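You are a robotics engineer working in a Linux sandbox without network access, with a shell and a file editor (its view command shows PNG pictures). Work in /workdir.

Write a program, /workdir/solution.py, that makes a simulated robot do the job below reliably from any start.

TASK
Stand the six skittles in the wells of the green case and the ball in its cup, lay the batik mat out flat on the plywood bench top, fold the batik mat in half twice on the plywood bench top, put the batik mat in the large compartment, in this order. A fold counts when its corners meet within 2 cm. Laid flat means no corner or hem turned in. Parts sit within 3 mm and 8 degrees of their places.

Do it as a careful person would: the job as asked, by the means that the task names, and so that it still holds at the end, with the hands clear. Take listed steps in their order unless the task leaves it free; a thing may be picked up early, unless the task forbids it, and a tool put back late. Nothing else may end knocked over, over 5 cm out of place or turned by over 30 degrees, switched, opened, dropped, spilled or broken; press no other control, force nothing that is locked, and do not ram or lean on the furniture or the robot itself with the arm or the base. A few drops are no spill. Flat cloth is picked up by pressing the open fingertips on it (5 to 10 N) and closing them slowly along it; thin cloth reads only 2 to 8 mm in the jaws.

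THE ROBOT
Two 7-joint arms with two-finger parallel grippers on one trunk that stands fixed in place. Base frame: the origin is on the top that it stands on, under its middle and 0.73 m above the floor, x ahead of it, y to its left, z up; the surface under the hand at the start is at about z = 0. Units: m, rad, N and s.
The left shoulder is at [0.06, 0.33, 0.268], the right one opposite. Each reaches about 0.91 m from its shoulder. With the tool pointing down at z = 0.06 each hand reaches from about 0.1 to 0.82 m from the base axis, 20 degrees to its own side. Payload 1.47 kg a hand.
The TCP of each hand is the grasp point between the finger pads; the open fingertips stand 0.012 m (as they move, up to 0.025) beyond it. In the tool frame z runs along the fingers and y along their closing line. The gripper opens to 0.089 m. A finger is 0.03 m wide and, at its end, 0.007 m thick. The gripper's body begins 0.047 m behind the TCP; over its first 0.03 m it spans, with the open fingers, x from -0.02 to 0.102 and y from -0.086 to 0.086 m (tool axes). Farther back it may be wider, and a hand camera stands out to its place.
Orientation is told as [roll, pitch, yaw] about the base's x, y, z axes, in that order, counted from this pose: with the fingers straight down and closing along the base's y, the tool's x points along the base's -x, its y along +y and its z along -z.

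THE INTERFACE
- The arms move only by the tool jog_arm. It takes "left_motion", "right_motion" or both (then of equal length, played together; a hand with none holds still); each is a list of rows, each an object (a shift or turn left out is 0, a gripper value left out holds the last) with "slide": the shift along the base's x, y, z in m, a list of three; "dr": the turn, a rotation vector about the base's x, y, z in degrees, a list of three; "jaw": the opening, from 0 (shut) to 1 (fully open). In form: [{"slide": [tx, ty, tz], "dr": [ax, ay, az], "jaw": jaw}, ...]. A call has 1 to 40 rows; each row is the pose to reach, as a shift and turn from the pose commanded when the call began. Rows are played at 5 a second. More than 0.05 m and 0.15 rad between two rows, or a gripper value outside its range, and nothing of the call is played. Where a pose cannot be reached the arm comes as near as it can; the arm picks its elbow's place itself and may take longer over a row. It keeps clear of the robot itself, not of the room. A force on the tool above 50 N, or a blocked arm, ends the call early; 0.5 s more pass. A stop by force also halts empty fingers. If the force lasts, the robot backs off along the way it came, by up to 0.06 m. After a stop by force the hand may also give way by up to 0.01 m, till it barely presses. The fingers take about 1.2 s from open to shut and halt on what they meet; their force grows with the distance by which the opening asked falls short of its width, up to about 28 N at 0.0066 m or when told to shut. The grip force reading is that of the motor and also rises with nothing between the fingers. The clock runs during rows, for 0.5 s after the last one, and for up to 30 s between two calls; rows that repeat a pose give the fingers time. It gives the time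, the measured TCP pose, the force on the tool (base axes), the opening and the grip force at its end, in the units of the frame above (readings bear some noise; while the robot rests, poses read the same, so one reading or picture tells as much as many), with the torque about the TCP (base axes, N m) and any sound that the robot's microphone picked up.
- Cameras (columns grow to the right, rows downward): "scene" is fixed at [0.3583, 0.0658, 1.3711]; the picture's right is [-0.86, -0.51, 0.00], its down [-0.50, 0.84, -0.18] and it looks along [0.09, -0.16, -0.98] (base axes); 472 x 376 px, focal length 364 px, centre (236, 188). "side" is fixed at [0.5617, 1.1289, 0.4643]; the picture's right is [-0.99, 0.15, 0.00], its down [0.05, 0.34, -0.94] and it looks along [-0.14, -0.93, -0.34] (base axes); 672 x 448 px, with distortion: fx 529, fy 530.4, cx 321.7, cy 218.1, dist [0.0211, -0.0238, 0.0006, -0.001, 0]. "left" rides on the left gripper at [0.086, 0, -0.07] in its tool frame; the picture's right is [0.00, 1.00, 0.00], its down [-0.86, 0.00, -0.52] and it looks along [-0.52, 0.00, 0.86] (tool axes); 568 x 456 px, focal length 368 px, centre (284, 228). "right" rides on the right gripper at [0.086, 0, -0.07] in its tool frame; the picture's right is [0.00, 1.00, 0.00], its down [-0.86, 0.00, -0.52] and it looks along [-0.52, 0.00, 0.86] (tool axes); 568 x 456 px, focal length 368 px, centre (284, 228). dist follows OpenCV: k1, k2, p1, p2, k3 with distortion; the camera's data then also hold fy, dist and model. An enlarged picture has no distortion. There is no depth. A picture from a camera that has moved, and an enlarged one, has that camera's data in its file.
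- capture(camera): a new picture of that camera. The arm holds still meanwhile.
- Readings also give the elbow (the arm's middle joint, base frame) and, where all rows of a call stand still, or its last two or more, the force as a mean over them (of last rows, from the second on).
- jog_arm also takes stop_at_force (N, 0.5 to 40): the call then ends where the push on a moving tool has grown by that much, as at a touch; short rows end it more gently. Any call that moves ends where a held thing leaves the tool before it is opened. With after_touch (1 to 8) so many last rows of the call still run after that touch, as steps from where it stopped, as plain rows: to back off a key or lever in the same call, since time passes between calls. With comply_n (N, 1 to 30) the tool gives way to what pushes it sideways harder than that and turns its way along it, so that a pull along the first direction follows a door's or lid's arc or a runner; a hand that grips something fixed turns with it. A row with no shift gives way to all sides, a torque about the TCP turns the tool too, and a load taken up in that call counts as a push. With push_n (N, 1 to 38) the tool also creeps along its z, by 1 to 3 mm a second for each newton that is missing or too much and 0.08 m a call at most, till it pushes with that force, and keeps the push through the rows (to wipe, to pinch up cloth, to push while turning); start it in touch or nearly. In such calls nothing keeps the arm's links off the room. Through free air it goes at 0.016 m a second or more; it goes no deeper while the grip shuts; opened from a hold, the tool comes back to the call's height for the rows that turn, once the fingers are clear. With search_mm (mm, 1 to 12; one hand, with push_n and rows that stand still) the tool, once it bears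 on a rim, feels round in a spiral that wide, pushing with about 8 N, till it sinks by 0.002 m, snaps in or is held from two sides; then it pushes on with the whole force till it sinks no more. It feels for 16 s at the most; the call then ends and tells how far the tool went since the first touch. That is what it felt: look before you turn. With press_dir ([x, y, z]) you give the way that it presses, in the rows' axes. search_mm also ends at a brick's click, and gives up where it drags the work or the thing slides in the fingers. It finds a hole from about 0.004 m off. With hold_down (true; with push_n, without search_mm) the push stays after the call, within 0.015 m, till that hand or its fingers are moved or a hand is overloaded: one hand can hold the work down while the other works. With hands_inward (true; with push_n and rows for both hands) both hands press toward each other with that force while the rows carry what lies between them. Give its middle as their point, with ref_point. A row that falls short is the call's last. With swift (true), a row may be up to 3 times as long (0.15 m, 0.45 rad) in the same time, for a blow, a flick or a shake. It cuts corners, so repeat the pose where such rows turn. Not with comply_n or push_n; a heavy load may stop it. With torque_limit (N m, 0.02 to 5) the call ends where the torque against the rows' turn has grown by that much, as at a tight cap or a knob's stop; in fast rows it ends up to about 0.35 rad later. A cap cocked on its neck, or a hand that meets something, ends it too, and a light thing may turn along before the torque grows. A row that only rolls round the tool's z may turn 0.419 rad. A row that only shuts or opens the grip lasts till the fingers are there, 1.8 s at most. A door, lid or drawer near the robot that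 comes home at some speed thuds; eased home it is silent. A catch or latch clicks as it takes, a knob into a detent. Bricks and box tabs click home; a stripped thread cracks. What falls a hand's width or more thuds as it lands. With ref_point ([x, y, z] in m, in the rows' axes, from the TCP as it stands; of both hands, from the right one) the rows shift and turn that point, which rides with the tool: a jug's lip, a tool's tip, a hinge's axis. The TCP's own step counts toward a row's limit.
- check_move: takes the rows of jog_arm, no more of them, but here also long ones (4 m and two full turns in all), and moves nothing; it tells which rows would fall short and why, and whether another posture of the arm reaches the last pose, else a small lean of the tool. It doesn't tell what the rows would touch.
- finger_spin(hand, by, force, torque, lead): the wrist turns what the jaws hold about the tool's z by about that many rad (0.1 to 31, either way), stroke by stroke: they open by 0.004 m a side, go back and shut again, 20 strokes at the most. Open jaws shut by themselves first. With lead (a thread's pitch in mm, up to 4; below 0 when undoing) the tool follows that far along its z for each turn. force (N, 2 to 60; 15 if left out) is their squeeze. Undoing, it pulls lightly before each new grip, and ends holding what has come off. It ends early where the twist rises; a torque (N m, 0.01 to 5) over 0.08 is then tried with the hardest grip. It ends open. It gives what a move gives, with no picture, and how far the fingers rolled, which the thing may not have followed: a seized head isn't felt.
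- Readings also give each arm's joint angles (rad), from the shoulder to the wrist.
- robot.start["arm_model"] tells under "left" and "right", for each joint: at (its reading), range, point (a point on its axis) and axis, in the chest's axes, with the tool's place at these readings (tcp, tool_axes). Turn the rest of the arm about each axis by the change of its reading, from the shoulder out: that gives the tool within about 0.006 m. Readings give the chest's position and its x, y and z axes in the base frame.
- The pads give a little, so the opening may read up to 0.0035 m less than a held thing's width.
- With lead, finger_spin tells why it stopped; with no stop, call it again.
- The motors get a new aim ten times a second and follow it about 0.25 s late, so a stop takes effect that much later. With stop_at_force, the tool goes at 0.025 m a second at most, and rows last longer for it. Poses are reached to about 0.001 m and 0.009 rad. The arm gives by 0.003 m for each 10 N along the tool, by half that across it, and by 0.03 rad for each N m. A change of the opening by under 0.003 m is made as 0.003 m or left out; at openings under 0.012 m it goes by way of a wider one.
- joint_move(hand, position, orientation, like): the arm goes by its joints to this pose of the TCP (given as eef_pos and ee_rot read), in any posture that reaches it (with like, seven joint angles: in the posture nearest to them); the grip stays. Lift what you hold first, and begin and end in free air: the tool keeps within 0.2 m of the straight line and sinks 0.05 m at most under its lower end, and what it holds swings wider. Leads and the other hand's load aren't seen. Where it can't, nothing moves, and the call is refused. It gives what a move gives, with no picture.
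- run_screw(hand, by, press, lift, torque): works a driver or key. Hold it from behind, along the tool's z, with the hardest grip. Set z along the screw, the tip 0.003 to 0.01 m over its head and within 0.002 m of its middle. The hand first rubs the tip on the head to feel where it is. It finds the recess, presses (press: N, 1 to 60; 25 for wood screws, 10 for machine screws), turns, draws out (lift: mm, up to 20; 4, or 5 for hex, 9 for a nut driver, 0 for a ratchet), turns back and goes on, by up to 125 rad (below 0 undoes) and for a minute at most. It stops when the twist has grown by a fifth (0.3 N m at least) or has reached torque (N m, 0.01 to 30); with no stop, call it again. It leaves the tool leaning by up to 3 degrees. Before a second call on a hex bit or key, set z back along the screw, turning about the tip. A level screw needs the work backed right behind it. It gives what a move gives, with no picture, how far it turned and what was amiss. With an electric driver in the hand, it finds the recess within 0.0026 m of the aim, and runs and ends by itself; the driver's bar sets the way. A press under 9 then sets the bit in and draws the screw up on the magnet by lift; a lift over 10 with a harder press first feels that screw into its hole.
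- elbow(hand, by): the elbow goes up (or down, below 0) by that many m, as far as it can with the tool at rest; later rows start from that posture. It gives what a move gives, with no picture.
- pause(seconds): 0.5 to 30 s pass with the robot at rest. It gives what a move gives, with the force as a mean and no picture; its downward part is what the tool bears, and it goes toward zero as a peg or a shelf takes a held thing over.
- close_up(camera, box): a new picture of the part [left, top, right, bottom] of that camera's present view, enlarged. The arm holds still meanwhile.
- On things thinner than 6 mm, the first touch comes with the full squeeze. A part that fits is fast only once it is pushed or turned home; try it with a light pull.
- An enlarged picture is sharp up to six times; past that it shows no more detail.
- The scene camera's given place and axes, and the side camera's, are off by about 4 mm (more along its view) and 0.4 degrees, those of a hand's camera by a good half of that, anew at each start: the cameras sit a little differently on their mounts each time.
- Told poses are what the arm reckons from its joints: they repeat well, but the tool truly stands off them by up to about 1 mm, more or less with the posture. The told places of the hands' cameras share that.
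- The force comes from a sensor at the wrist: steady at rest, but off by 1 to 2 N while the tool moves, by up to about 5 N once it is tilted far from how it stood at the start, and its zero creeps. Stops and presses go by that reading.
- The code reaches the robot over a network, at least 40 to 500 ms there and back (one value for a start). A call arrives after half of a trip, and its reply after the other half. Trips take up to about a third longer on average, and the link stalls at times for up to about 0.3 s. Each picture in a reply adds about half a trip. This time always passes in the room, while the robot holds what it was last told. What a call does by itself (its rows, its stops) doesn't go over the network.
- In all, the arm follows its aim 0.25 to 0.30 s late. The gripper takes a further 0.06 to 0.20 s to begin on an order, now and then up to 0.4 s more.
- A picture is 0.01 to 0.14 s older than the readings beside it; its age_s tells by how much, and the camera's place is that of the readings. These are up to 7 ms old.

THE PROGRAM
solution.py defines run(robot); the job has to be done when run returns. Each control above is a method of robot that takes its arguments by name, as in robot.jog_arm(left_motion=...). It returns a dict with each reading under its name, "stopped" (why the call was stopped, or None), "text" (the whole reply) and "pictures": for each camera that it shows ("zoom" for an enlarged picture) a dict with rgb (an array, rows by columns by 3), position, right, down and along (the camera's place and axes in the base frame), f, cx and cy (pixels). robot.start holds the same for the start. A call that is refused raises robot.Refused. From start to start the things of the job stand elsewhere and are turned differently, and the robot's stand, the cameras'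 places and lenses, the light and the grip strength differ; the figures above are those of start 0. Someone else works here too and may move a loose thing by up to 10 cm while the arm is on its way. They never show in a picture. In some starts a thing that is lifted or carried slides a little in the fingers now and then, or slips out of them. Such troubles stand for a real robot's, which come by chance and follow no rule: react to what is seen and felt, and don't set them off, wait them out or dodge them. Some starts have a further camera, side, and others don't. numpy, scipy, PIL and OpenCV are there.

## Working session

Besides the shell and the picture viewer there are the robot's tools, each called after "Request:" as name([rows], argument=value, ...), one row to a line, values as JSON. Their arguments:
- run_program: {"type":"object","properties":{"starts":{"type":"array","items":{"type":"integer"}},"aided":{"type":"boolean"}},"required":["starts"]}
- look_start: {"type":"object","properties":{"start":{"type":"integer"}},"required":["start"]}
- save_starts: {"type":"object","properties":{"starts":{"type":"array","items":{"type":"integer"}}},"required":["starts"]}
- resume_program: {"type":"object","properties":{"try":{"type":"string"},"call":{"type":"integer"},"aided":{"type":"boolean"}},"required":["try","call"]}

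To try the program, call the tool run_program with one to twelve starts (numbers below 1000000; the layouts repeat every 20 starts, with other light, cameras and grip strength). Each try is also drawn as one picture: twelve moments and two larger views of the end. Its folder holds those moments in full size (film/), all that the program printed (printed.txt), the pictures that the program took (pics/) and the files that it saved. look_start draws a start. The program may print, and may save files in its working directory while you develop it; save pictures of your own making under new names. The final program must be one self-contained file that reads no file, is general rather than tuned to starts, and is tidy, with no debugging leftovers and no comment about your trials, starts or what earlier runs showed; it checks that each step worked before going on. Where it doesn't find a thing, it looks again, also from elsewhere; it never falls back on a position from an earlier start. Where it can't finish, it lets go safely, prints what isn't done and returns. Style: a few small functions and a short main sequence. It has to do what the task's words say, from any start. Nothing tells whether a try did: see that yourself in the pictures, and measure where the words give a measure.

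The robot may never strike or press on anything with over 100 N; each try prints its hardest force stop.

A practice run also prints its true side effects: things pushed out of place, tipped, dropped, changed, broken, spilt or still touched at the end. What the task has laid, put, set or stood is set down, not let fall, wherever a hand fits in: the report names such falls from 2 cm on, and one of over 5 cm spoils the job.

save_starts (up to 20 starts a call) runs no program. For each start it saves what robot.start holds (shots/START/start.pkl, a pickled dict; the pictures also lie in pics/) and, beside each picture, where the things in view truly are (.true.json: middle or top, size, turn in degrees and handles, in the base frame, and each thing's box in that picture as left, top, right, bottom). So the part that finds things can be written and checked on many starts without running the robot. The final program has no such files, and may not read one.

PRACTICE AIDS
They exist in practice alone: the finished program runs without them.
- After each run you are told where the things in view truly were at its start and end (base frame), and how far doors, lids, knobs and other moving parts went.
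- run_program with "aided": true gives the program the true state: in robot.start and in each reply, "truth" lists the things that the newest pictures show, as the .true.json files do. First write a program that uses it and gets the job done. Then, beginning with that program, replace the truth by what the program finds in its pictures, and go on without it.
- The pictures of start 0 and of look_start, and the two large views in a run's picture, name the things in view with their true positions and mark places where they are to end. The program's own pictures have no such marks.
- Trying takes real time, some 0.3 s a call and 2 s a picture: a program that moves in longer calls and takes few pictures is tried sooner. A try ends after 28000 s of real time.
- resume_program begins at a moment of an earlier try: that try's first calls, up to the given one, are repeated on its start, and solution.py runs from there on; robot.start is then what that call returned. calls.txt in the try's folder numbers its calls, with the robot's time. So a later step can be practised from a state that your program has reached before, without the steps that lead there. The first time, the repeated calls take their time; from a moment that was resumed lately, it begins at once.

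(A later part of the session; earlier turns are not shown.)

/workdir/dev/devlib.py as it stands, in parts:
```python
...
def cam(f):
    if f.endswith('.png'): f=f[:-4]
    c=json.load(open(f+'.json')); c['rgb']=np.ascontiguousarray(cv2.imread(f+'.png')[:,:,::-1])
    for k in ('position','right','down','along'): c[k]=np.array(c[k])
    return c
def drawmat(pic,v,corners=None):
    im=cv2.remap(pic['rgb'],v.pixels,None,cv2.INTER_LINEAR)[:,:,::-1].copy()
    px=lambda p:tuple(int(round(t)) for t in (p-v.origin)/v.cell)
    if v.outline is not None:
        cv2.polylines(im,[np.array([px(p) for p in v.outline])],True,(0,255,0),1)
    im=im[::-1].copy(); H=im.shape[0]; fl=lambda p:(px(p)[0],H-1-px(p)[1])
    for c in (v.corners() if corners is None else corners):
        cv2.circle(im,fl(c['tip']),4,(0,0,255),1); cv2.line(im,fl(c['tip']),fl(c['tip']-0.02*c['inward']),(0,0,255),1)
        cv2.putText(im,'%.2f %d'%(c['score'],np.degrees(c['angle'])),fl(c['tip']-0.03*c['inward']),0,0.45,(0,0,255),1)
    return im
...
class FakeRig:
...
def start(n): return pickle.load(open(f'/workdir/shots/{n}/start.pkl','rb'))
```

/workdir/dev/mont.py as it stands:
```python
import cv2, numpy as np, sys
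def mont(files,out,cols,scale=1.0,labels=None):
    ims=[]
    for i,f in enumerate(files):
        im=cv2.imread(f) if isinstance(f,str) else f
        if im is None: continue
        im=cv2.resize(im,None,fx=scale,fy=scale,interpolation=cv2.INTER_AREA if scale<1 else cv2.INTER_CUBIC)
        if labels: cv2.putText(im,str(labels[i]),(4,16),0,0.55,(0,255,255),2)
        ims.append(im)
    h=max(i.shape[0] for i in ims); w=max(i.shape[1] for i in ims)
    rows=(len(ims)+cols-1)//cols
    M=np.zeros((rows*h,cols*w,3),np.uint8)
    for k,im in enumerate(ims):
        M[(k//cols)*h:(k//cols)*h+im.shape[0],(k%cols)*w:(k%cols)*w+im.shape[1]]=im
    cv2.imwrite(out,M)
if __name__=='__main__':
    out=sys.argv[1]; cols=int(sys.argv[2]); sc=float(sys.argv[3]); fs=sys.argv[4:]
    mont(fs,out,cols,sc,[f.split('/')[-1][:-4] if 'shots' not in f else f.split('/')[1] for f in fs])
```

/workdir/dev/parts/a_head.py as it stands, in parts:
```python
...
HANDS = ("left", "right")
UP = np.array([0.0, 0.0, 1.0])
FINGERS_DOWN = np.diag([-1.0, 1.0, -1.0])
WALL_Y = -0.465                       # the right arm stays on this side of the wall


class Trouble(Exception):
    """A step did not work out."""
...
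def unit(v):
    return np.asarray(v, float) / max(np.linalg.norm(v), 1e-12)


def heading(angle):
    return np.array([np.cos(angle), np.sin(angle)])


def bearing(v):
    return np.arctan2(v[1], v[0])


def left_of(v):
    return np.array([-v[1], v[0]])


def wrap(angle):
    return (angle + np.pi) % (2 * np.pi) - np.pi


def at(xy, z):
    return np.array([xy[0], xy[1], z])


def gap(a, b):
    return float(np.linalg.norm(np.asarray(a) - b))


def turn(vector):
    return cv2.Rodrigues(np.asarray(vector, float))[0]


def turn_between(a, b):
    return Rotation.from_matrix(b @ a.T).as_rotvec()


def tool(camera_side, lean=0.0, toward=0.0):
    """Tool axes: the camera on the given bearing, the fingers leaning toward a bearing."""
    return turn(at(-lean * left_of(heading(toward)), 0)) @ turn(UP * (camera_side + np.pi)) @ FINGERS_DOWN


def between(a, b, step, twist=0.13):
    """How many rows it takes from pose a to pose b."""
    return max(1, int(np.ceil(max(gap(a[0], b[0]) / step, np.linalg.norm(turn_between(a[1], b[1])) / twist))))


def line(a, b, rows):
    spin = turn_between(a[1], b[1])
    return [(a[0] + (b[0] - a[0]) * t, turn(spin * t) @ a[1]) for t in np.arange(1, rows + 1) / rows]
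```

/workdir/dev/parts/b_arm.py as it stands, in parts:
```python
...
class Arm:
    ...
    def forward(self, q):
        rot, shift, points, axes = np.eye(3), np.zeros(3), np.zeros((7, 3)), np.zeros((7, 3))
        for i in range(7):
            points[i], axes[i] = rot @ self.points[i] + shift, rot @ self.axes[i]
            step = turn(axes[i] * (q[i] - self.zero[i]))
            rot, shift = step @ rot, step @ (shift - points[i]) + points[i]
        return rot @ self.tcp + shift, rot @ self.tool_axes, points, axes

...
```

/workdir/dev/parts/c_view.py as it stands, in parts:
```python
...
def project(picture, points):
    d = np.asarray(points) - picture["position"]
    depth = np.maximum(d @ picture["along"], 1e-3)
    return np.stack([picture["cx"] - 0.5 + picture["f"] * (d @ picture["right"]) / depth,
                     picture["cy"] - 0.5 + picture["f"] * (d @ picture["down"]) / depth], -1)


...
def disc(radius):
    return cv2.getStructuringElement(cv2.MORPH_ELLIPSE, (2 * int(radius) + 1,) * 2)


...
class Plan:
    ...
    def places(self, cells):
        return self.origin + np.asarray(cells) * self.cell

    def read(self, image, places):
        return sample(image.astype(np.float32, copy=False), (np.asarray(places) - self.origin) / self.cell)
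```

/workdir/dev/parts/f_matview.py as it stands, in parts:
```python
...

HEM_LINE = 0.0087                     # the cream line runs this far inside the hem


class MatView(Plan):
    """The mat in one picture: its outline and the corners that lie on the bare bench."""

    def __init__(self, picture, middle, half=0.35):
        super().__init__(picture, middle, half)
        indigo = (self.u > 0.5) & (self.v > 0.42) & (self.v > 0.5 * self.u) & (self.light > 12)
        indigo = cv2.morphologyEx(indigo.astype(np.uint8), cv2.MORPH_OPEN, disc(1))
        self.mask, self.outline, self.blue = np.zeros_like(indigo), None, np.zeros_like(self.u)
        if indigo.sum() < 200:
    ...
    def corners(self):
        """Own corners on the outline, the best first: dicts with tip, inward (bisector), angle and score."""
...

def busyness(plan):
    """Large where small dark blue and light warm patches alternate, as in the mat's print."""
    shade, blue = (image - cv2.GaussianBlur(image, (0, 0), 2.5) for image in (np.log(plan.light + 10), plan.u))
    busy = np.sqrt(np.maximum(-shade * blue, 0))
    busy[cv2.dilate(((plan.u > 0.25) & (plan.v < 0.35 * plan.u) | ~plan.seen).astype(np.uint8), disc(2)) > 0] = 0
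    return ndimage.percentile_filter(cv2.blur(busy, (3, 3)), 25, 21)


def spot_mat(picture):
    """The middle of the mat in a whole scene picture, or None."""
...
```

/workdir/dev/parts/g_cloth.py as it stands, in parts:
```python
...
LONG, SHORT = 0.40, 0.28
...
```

View /workdir/dev/m1.png

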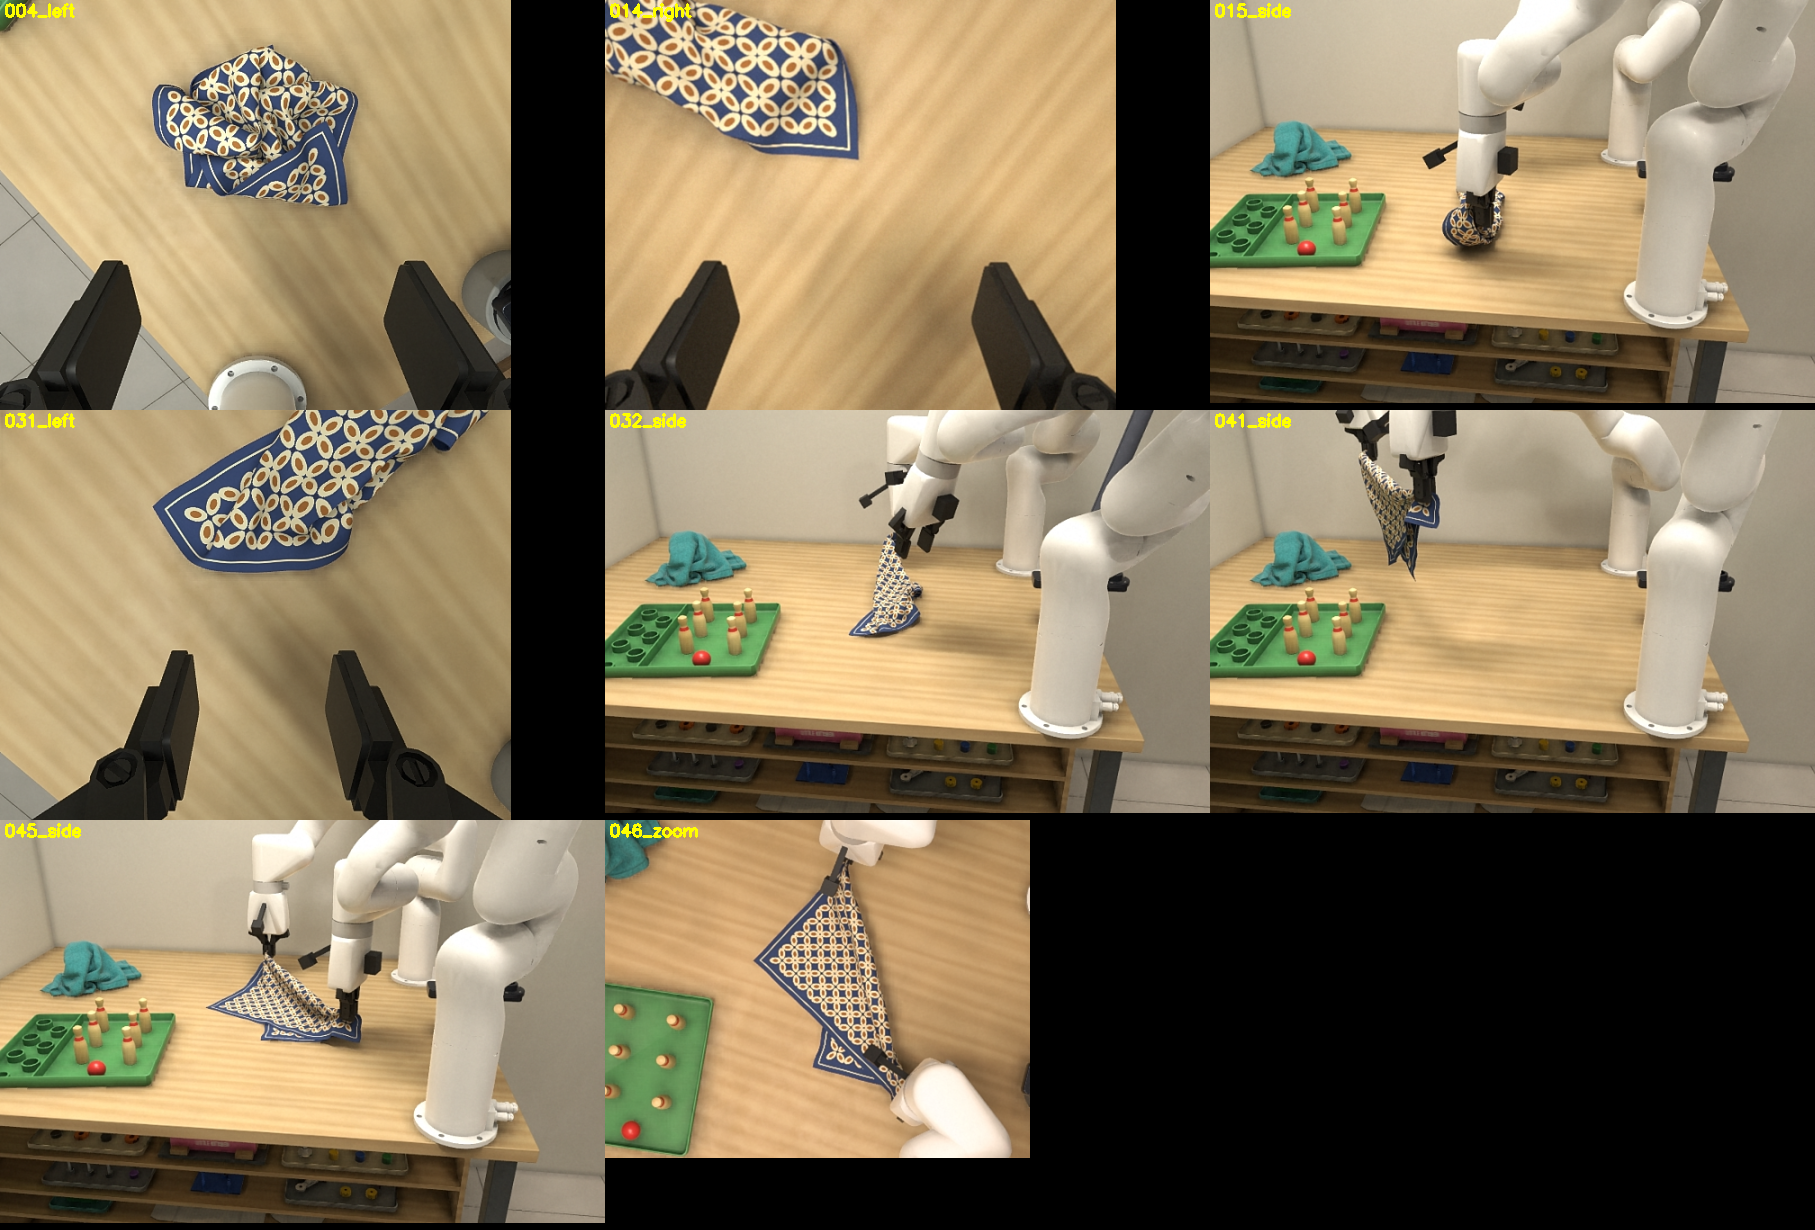

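```bash
cd /workdir/dev; python3 - <<'E'
from devlib import *
s=start(1); r=FakeRig(s); a=r.arms['right']
print(a.range.T)
q=np.array([0.4,-0.8,0.4,2.7,0.7,0.9,-0.6]); p,rot,pts,ax=a.forward(q); print(p); print(pts); print(ax)
kn=pts[4]+ax[4]*((pts[3]-pts[4])@ax[4]); print(kn)
for n in range(20):
    s=start(n); c=s['pictures']['scene']; print(n,c['position'],c['f'],c['rgb'].shape, np.round(np.degrees(bearing(c['right']))), spot_mat(c), s['right_joint angles'], s['chest position'])
E
cat ../runs/008_start1/calls.txt | cut -c1-300 | tail -5
```

```text
[[-3.0543 -2.0246 -3.0543 -0.0524 -3.0543 -1.6581 -3.0543]
 [ 3.0543  2.0595  3.0543  3.1591  3.0543  3.1067  3.0543]]
[ 0.2642 -0.0401  0.2571]
[[ 0.0599 -0.33    0.2682]
 [ 0.0599 -0.33    0.2682]
 [-0.1338 -0.4119  0.4723]
 [-0.1106 -0.3799  0.5071]
 [ 0.1671 -0.1709  0.4574]
 [ 0.1671 -0.1709  0.4574]
 [ 0.2474 -0.1053  0.391 ]]
[[ 0.      0.      1.    ]
 [-0.3895  0.921   0.    ]
 [-0.6607 -0.2794  0.6967]
 [-0.6087  0.7426 -0.2794]
 [ 0.7851  0.5127 -0.3476]
 [-0.3916  0.8456  0.3629]
 [ 0.1121  0.4353 -0.8933]]
[-0.1017 -0.3465  0.5764]
0 [0.3583 0.0658 1.3711] 364.3 (376, 472, 3) -149.0 [0.3265 0.199 ] [0.487, 0.003, 0.096, 1.948, 0.0, 1.189, -2.559] [-0.0, -0.0002, 0.2681]
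1 [0.4017 0.1699 1.3564] 417.3 (376, 472, 3) -175.0 [0.3832 0.2239] [0.44, 0.106, 0.236, 1.66, -0.026, 1.379, -2.463] [-0.0001, -0.0, 0.2682]
2 [0.5543 0.1682 1.3644] 347.9 (376, 472, 3) -166.0 [0.3409 0.1695] [0.625, -0.173, 0.068, 2.004, 0.012, 1.309, -2.452] [-0.0002, -0.0001, 0.2678]
3 [0.3747 0.1146 1.3647] 410.6 (376, 472, 3) -164.0 [0.3103 0.1392] [0.499, 0.028, 0.096, 1.955, -0.003, 1.157, -2.545] [0.0001, 0.0002, 0.2681]
4 [0.6767 0.4189 1.3036] 428.1 (376, 472, 3) 169.0 [0.3534 0.2068] [0.117, 0.379, 0.492, 1.484, -0.185, 1.321, -2.519] [-0.0001, 0.0, 0.268]
5 [0.4606 0.04   1.3851] 343.6 (376, 472, 3) -176.0 [0.363  0.1543] [0.637, -0.15, 0.07, 1.922, 0.012, 1.37, -2.435] [0.0001, -0.0, 0.2682]
6 [ 0.8317 -0.0835  1.3395] 319.4 (376, 472, 3) 74.0 [0.316  0.2391] [0.62, -0.162, 0.079, 2.033, 0.014, 1.271, -2.449] [-0.0003, -0.0001, 0.2681]
7 [0.6509 0.1233 1.3844] 390.3 (376, 472, 3) 171.0 [0.354  0.1467] [0.51, 0.089, 0.147, 1.749, -0.012, 1.304, -2.482] [-0.0, 0.0001, 0.2681]
8 [0.7776 0.1781 1.3438] 433.7 (376, 472, 3) 154.0 [0.4025 0.1214] [0.154, 0.237, 0.435, 1.637, -0.103, 1.292, -2.536] [-0.0001, -0.0002, 0.2681]
9 [0.889  0.111  1.3243] 401.2 (376, 472, 3) 129.0 [0.3496 0.1374] [0.496, 0.019, 0.096, 1.953, -0.002, 1.169, -2.552] [-0.0, 0.0, 0.268]
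10 [0.9423 0.0817 1.3104] 414.9 (376, 472, 3) 121.0 [0.4325 0.1693] [0.621, -0.168, 0.073, 1.885, 0.012, 1.422, -2.45] [-0.0, -0.0001, 0.2681]
11 [0.2453 0.0301 1.3504] 326.0 (376, 472, 3) -100.0 [0.4082 0.1606] [0.527, -0.073, 0.002, 2.028, 0.0, 1.187, -2.613] [-0.0001, -0.0001, 0.2678]
12 [0.2597 0.0746 1.3562] 362.1 (376, 472, 3) -123.0 [0.2734 0.1468] [0.194, 0.328, 0.48, 1.62, -0.157, 1.232, -2.436] [0.0001, 0.0, 0.2682]
13 [0.2757 0.2664 1.3286] 364.4 (376, 472, 3) -177.0 [0.2799 0.199 ] [0.642, -0.127, 0.08, 1.909, 0.01, 1.36, -2.421] [0.0001, 0.0001, 0.2678]
14 [0.3932 0.0242 1.3795] 400.6 (376, 472, 3) -174.0 [0.312  0.1273] [0.496, 0.016, 0.084, 1.991, 0.0, 1.134, -2.56] [0.0, 0.0002, 0.2679]
15 [0.8953 0.001  1.3218] 393.4 (376, 472, 3) 108.0 [0.3606 0.1275] [0.447, -0.056, 0.096, 1.969, 0.005, 1.227, -2.601] [0.0002, -0.0001, 0.2679]
16 [0.7733 0.3365 1.4478] 332.2 (376, 472, 3) 135.0 [0.3629 0.2027] [0.353, 0.094, 0.297, 1.892, -0.031, 1.159, -2.482] [-0.0001, 0.0002, 0.268]
17 [0.4185 0.0122 1.3909] 379.4 (376, 472, 3) -161.0 [0.2939 0.1925] [0.644, -0.152, 0.065, 1.972, 0.01, 1.319, -2.438] [-0.0, 0.0, 0.2679]
18 [ 0.3929 -0.0702  1.3899] 318.2 (376, 472, 3) -150.0 [0.3723 0.1801] [0.48, 0.105, 0.188, 1.646, -0.019, 1.393, -2.468] [-0.0001, -0.0001, 0.2681]
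19 [0.4698 0.3347 1.336 ] 430.3 (376, 472, 3) 180.0 [0.3204 0.1751] [0.473, 0.035, 0.129, 1.941, -0.005, 1.168, -2.538] [-0.0001, 0.0003, 0.268]
9 30.9 s jog_arm
10 32.4 s joint_move
11 32.6 s capture
12 32.9 s capture
13 35.4 s joint_move
```

```bash
cd /workdir/dev; cat > parts/b_arm.py <<'E'


# ---------------------------------------------------------------- the arms

class Arm:
    """Kinematics of one arm, to foresee its posture along a move."""

    def __init__(self, start, hand):
        model, chest = start["arm_model"][hand], np.array(start["chest position"])
        self.zero, self.range = np.array(model["at"]), np.array(model["range"])
        self.points, self.axes = model["point"] + chest, np.array([unit(a) for a in model["axis"]])
        self.tcp, self.tool_axes = model["tcp"] + chest, np.array(model["tool_axes"]).T
        self.shoulder = self.points[0]
        self.swivels = (0.55, 0.75, 0.35, 0.95) if hand == "right" else (0.0, 0.3, -0.3)

    def outward(self, p):
        return bearing(p[:2] - self.shoulder[:2])

    def radius(self, p):
        return np.linalg.norm(np.asarray(p)[..., :2] - self.shoulder[:2], axis=-1)

    def forward(self, q):
        rot, shift, points, axes = np.eye(3), np.zeros(3), np.zeros((7, 3)), np.zeros((7, 3))
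        for i in range(7):
            points[i], axes[i] = rot @ self.points[i] + shift, rot @ self.axes[i]
            step = turn(axes[i] * (q[i] - self.zero[i]))
            rot, shift = step @ rot, step @ (shift - points[i]) + points[i]
        return rot @ self.tcp + shift, rot @ self.tool_axes, points, axes

    def solve(self, q, pose, swivel=None):
        """The joint angles nearest to q for a pose, with the elbow swung left by swivel; or None."""
        q = np.array(q, float)
        for _ in range(40):
            p, rot, points, axes = self.forward(q)
            error = np.r_[pose[0] - p, turn_between(rot, pose[1])]
            jacobian = np.vstack([np.cross(axes, p - points).T, axes.T])
            if swivel is not None:
                reach, upper = unit(points[4] - points[0]), points[3] - points[0]
                side = unit(np.cross(UP, reach))
                error = np.r_[error, np.linalg.norm(np.cross(reach, upper)) * np.sin(swivel) - side @ upper]
                jacobian = np.vstack([jacobian, np.r_[np.cross(axes[:3], points[3] - points[:3]) @ side, np.zeros(4)]])
            if np.abs(error[:6]).max() < 3e-4 and np.abs(error).max() < 3e-3:
                return q
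            change = jacobian.T @ np.linalg.solve(jacobian @ jacobian.T + 1e-4 * np.eye(len(error)), error)
            q += change * min(1.0, 0.4 / np.abs(change).max())
        return None

    def clearance(self, q):
        """How far the arm's links stay from the wall, the camera pole and the things on the bench."""
        _, _, points, axes = self.forward(q)
        knuckle = points[4] + axes[4] * ((points[3] - points[4]) @ axes[4])
        widest = min(min(points[3, 1], knuckle[1]) - 0.07 * axes[3, 1], points[4, 1] - 0.05 * axes[5, 1]) - 0.055
        return min(widest - WALL_Y, points[3, 2] - 0.2, gap(points[3, :2], POLE) - 0.14)

    def sound(self, q):
        if q is None or q[3] < 0.6 or min((q - self.range[:, 0]).min(), (self.range[:, 1] - q).min()) < 0.08:
            return False
        return self.clearance(q) > 0

    def follow(self, q, poses):
        """The posture after the arm has followed these poses from q, or None if it can't."""
        for pose in poses:
            q = self.solve(q, pose)
            if not self.sound(q):
                return None
        return q

    def postures(self, pose, now):
        """Sound elbow-up postures for a pose, the preferred ones first."""
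        wrist = pose[0] - 0.25 * pose[1][:, 2]
        if gap(wrist, self.shoulder) > 0.73:
            return
        seed = np.array([self.outward(wrist), 0.1, 0, 1.8, 0, 1.25, 0])
        _, rot, _, axes = self.forward(seed)
        seed[6] = np.arctan2(np.cross(rot[:, 0], pose[1][:, 0]) @ axes[6], rot[:, 0] @ pose[1][:, 0])
        for swivel in self.swivels:
            q = self.solve(seed, pose, swivel)
            if q is not None:
                twins = [np.r_[wrap(t[:3]), t[3:6], wrap(t[6])] for t in (q, np.r_[q[0] + np.pi, -q[1], q[2] + np.pi, q[3:]])]
                yield from sorted(filter(self.sound, twins), key=lambda t: gap(t, now))

    def posture(self, pose, now, then=()):
        """A posture for a pose that is safely reached from `now` and lets the poses in `then` follow, or None."""
        least = min(self.clearance(now), 0) - 0.002
        for q in self.postures(pose, now):
            if all(self.clearance(now + t * (q - now)) > least for t in np.linspace(0, 1, 12)):
                if self.follow(q, then) is not None:
                    return q
        return None


class Rig:
    """The robot: its latest readings, checked moves and pictures."""

    def __init__(self, robot):
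        self.robot, self.now = robot, robot.start
        self.arms = {hand: Arm(robot.start, hand) for hand in HANDS}
        self.scene = robot.start["pictures"]["scene"]

    def pose(self, hand):
        return (np.array(self.now[hand + "_eef_pos"]),
                Rotation.from_euler("xyz", self.now[hand + "_ee_rot"]).as_matrix() @ FINGERS_DOWN)

    def place(self, hand):
        return self.pose(hand)[0]

    def joints(self, hand):
        return np.array(self.now[hand + "_joint angles"])

    def opening(self, hand):
        return self.now[hand + "_opening"]

    def order(self, name, **arguments):
        try:
            reply = getattr(self.robot, name)(**arguments)
        except self.robot.Refused as refusal:
            raise Trouble(f"{name} was refused: {refusal}")
        if "left_eef_pos" in reply:
            self.now = reply
        return reply

    def picture(self, camera):
        return self.order("capture", camera=camera)["pictures"][camera]

    def close_up(self, place, radius):
        """An enlarged scene picture of a round patch of the bench."""
        size = np.array(self.scene["rgb"].shape[1::-1])
        rim = project(self.scene, [at(place + radius * heading(a), 0) for a in np.arange(0, 6.28, 0.5)])
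        half = size / 2 * min(1.0, (np.ptp(rim, axis=0) / size).max())
        middle = np.clip((rim.min(0) + rim.max(0)) / 2, half, size - half)
        box = np.r_[middle - half, middle + half].round().astype(int).tolist()
        return self.order("close_up", camera="scene", box=box)["pictures"]["zoom"]

    def jaws(self, hands, openings, **options):
        """Take the fingers through these openings (m) with the tool at rest."""
        rows = [{"jaw": float(min(1.0, width / FULL_OPENING))} for width in openings]
        self.order("jog_arm", **{hand + "_motion": rows for hand in hands}, **options)

    def swing(self, hand, pose, then=()):
        """Go by the joints through free air, into a posture that suits the poses that come next."""
        q = self.arms[hand].posture(pose, self.joints(hand), then)
        if q is None:
            raise Trouble(f"the {hand} hand can't reach {np.round(pose[0], 2)}")
        angles = Rotation.from_matrix(pose[1] @ FINGERS_DOWN).as_euler("xyz")
        self.order("joint_move", hand=hand, position=pose[0].tolist(), orientation=angles.tolist(), like=q.tolist())
        if gap(self.place(hand), pose[0]) > 0.01:
            raise Trouble(f"the {hand} hand was held up on its way")

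    def paths(self, waypoints, step):
        """One pose a row for each hand, along straight lines through waypoints {hand: (place, axes)}."""
        here = {hand: self.pose(hand) for hand in HANDS if any(hand in w for w in waypoints)}
        paths = {hand: [] for hand in here}
        for waypoint in waypoints:
            goal = {hand: tuple(old if new is None else np.array(new, float)
                                for old, new in zip(here[hand], waypoint.get(hand, (None, None)))) for hand in here}
            rows = max(between(here[hand], goal[hand], step) for hand in here)
            for hand in here:
                paths[hand] += line(here[hand], goal[hand], rows)
            here = goal
        return paths

    def move(self, *waypoints, step=0.04, width=None, **options):
        """Move along straight lines; tells whether the hands got there unstopped."""
        paths = self.paths(waypoints, step)
        for hand, path in paths.items():
            if self.arms[hand].follow(self.joints(hand), path) is None:
                if self.place(hand)[2] < 0.09:
                    raise Trouble(f"the {hand} arm can't follow its path")
                self.swing(hand, self.pose(hand), path)
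        for first in range(0, len(next(iter(paths.values()))), 40):
            motions, ends = {}, {}
            for hand, path in paths.items():
                place, axes = self.pose(hand)
                part = path[first:first + 40]
                ends[hand] = part[-1][0]
                motions[hand + "_motion"] = [
                    {"slide": (p - place).tolist(), "dr": np.degrees(turn_between(axes, rot)).tolist(),
                     **({} if width is None else {"jaw": min(1.0, width / FULL_OPENING)})} for p, rot in part]
            reply = self.order("jog_arm", **motions, **options)
            if reply["stopped"] or any(gap(self.place(hand), end) > 0.012 for hand, end in ends.items()):
                return False
        return True

    def go(self, *waypoints, **options):
        """A move that must not be stopped."""
        if not self.move(*waypoints, **options):
            raise Trouble(f"a move ended early ({self.now.get('stopped') or 'it fell short'})")

    def rise(self, hands, z):
        low = {hand: (at(self.place(hand), z), None) for hand in hands if self.place(hand)[2] < z - 0.01}
        if low:
            self.go(low, step=0.045)

    def travel(self, goals, then=None, width=None):
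        """Take empty hands over everything on the bench to {hand: (place, axes)}, ready for the poses in `then`."""
        self.rise(goals, SAFE_Z)
        for hand, (place, axes) in goals.items():
            over = (at(place, max(place[2], SAFE_Z)), axes)
            self.swing(hand, over, [(place, axes), *(then or {}).get(hand, [])])
        if width is not None or any(place[2] < SAFE_Z for place, _ in goals.values()):
            self.go(goals, width=width)

    def park(self, *hands):
        """Hold the hands high and to the sides, out of the scene camera's way."""
        goals = {hand: (np.array(PARKING[hand]), tool(0.0, 1.1)) for hand in hands}
        self.travel({hand: goal for hand, goal in goals.items() if gap(self.place(hand), goal[0]) > 0.02})
E
python3 - <<'E'
p='parts/a_head.py'; s=open(p).read()
s=s.replace('''WALL_Y = -0.465                       # the right arm stays on this side of the wall
''','''FULL_OPENING = 0.0888
WALL_Y = -0.465                       # the right arm stays on this side of the wall
POLE = np.array([0.04, 0.0])          # the scene camera's pole stands between the arms
SAFE_Z = 0.19                         # a TCP at this height passes over everything on the bench
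PARKING = {"left": (0.38, 0.48, 0.48), "right": (0.42, -0.35, 0.66)}
''')
open(p,'w').write(s)

p='parts/f_matview.py'; s=open(p).read()
a=s.index('class MatView'); b=s.index('def busyness')
s=s[:a]+'''class Spot:
    """A point on the mat's outline and the direction into the cloth from it."""

    def __init__(self, tip, inward, score=0.0, alone=False):
        self.tip, self.inward, self.score, self.alone = tip, unit(inward), score, alone
        self.clean = score > 0.8 and alone


class MatView(Plan):
    """The mat in one picture: its outline and the corners that lie on the bare bench."""

    def __init__(self, picture, middle, half=0.35):
        super().__init__(picture, middle, half)
        self.outline, self.corners = None, []
        indigo = (self.u > 0.5) & (self.v > 0.42) & (self.v > 0.5 * self.u) & (self.light > 12)
        indigo = cv2.morphologyEx(indigo.astype(np.uint8), cv2.MORPH_OPEN, disc(1))
        if indigo.sum() < 200:
            return
        self.blue = np.clip(self.u / np.percentile(self.u[indigo > 0], 70), 0, 1.1)
        green = (self.u > 0.2) & (self.v < 0.3 * self.u)
        printed = (cv2.dilate(indigo, disc(16)) > 0) & (abs(self.u) > 0.12) & ~green & (self.light > 35)
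        printed = cv2.erode(cv2.morphologyEx(printed.astype(np.uint8) | indigo, cv2.MORPH_CLOSE, disc(3)), disc(3))
        cloth = (printed > 0) | (self.blue > 0.5) & (cv2.dilate(indigo, disc(2)) > 0)
        cloth = cv2.morphologyEx(cloth.astype(np.uint8), cv2.MORPH_CLOSE, disc(5))
        outlines = cv2.findContours(cloth, cv2.RETR_EXTERNAL, cv2.CHAIN_APPROX_NONE)[0]
        outlines = [o for o in outlines if cv2.contourArea(o) > 1500 and self.patterned(o)]
        if outlines:
            best = max(outlines, key=cv2.contourArea)
            self.mask = cv2.drawContours(np.zeros_like(indigo), [best], -1, 1, -1)
            self.outline = self.places(best[::-1, 0])
            self.area = self.mask.sum() * self.cell ** 2
            self.middle = self.places(ndimage.center_of_mass(self.mask)[::-1])
            self.whole = not (self.mask & ~ndimage.binary_erosion(self.seen, iterations=4)).any()
            self.corners = self.find_corners()

    def patterned(self, outline):
        inside = cv2.drawContours(np.zeros(self.u.shape, np.uint8), [outline], -1, 1, -1) > 0
        return (self.u[inside] < 0).mean() > 0.02

    def hem(self, start, along, inward, reach=0.03):
        """How clearly (0 to 1) a hem with its cream line runs from start along a direction."""
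        stations = start + np.arange(0.012, reach, 0.003)[:, None] * along
        depths = np.arange(-0.005, 0.0155, 0.001)
        profile = np.nan_to_num(self.read(self.blue, stations[:, None] + depths[:, None] * inward))
        dip = np.max([np.minimum(profile[:, k - 3], profile[:, k + 3]) - profile[:, k] for k in range(9, 18)], 0)
        return float(np.mean(np.clip(dip / 0.2, 0, 1) * (profile[:, 7:9].max(1) > 0.65)))

    def alone(self, tip, a, b):
        """Whether the bench is bare beside both hems of a corner, where the fingers come down."""
        steps, offs = np.arange(0, 0.046, 0.005)[:, None, None], np.array([0.007, 0.013, 0.019])[:, None]
        beside = np.r_[tip + steps * a - offs * left_of(a), tip + steps * b + offs * left_of(b)]
        return np.nan_to_num(self.read(self.mask, beside)).mean() < 0.06

    def find_corners(self):
        """The mat's own corners on the outline, the best first."""
        ring, n = self.outline, len(self.outline)
        back, ahead = np.roll(ring, 16, 0) - ring, np.roll(ring, -16, 0) - ring
        inner = np.arctan2(ahead[:, 0] * back[:, 1] - ahead[:, 1] * back[:, 0], (ahead * back).sum(1)) % (2 * np.pi)
        found = []
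        for i in np.flatnonzero((inner < 2.2) & (inner == ndimage.minimum_filter1d(inner, 25, mode="wrap"))):
            sides = [ring[(i + way * np.arange(4, 24)) % n] for way in (1, -1)]
            ways = [np.linalg.svd(side - side.mean(0))[2][0] for side in sides]
            a, b = (way * np.sign(way @ (side[-1] - side[0])) for way, side in zip(ways, sides))
            if not 0.6 < (bearing(b) - bearing(a)) % (2 * np.pi) < 2.1:
                continue
            tip = sides[0].mean(0) + a * np.linalg.solve(np.c_[a, -b], sides[1].mean(0) - sides[0].mean(0))[0]
            score = min(self.hem(tip, a, left_of(a)), self.hem(tip, b, -left_of(b)))
            if score > 0.3 and gap(tip, ring[i]) < 0.007 and not any(gap(tip, c.tip) < 0.01 for c in found):
                found.append(Spot(tip, a + b, score, self.alone(tip, a, b)))
        return sorted(found, key=lambda c: -c.score - c.alone)

    def spot(self, tip):
        """The corner at a point of the outline, or else that point with the way into the cloth."""
        for corner in self.corners:
            if gap(corner.tip, tip) < 0.012:
                return corner
        cells = self.places(np.argwhere(self.mask)[:, ::-1])
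        return Spot(tip, cells[np.linalg.norm(cells - tip, axis=1) < 0.04].mean(0) - tip)

    def match(self, spot):
        """A spot that was seen in another picture, as it lies in this one; None if it isn't there."""
        if self.outline is None:
            return None
        near = self.outline[np.linalg.norm(self.outline - spot.tip, axis=1) < 0.03]
        same = [c for c in self.corners if gap(c.tip, spot.tip) < 0.03 and c.inward @ spot.inward > 0.8]
        if same:
            return min(same, key=lambda c: gap(c.tip, spot.tip))
        return self.spot(near[np.argmin(near @ spot.inward)]) if len(near) else None

    def long_edges(self):
        """Pairs of clean corners with a long edge between them and the cloth to the left of it."""
        clean = [c for c in self.corners if c.clean]
        return [(a, b) for a in clean for b in clean if abs(gap(a.tip, b.tip) - LONG + 0.015) < 0.03
                and abs(wrap(bearing(a.inward) - bearing(b.tip - a.tip) - 0.785)) < 0.45
                and abs(wrap(bearing(b.inward) - bearing(b.tip - a.tip) - 2.356)) < 0.45]


'''+s[b:]
s=s.replace('HEM_LINE = 0.0087                     # the cream line runs this far inside the hem\n','LONG, SHORT = 0.40, 0.28              # the mat\'s sides\n')
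open(p,'w').write(s)

p='devlib.py'; s=open(p).read()
s=s.replace("(v.corners() if corners is None else corners)","(v.corners if corners is None else corners)").replace("c['tip']","c.tip").replace("c['inward']","c.inward").replace("'%.2f %d'%(c['score'],np.degrees(c['angle']))","'%.2f %d'%(c.score,c.alone)")
open(p,'w').write(s)
E
python3 - <<'E'
from devlib import *
import time
ims=[]
for f,m in [('008_start2/pics/014_right',(0.33,0.0)),('008_start2/pics/031_left',(0.33,0.0)),('008_start2/pics/046_zoom',(0.4,-0.08)),('008_start3/pics/031_left',(0.4,0.05)),('008_start3/pics/046_zoom',(0.4,-0.08)),('008_start1/pics/014_right',(0.33,0.0))]:
    p=cam('../runs/'+f); t=time.time(); v=MatView(p,m,0.3); print(time.time()-t, v.whole,[(c.tip.round(3),round(c.score,2),c.alone) for c in v.corners]); ims.append(drawmat(p,v))
mont(ims,'m1.png',3)
E
```

```text
0.0814657211303711 False [(array([ 0.325, -0.057]), 1.0, np.False_), (array([ 0.373, -0.081]), 1.0, np.False_)]
0.0941770076751709 False [(array([ 0.278, -0.012]), 1.0, np.True_), (array([ 0.35 , -0.105]), 0.67, np.True_)]
0.05210566520690918 True [(array([0.503, 0.074]), 1.0, np.True_)]
0.07404971122741699 False [(array([0.438, 0.098]), 1.0, np.True_)]
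0.05555129051208496 True [(array([0.41 , 0.076]), 0.96, np.True_), (array([ 0.561, -0.076]), 0.92, np.True_)]
0.07192873954772949 False []
```

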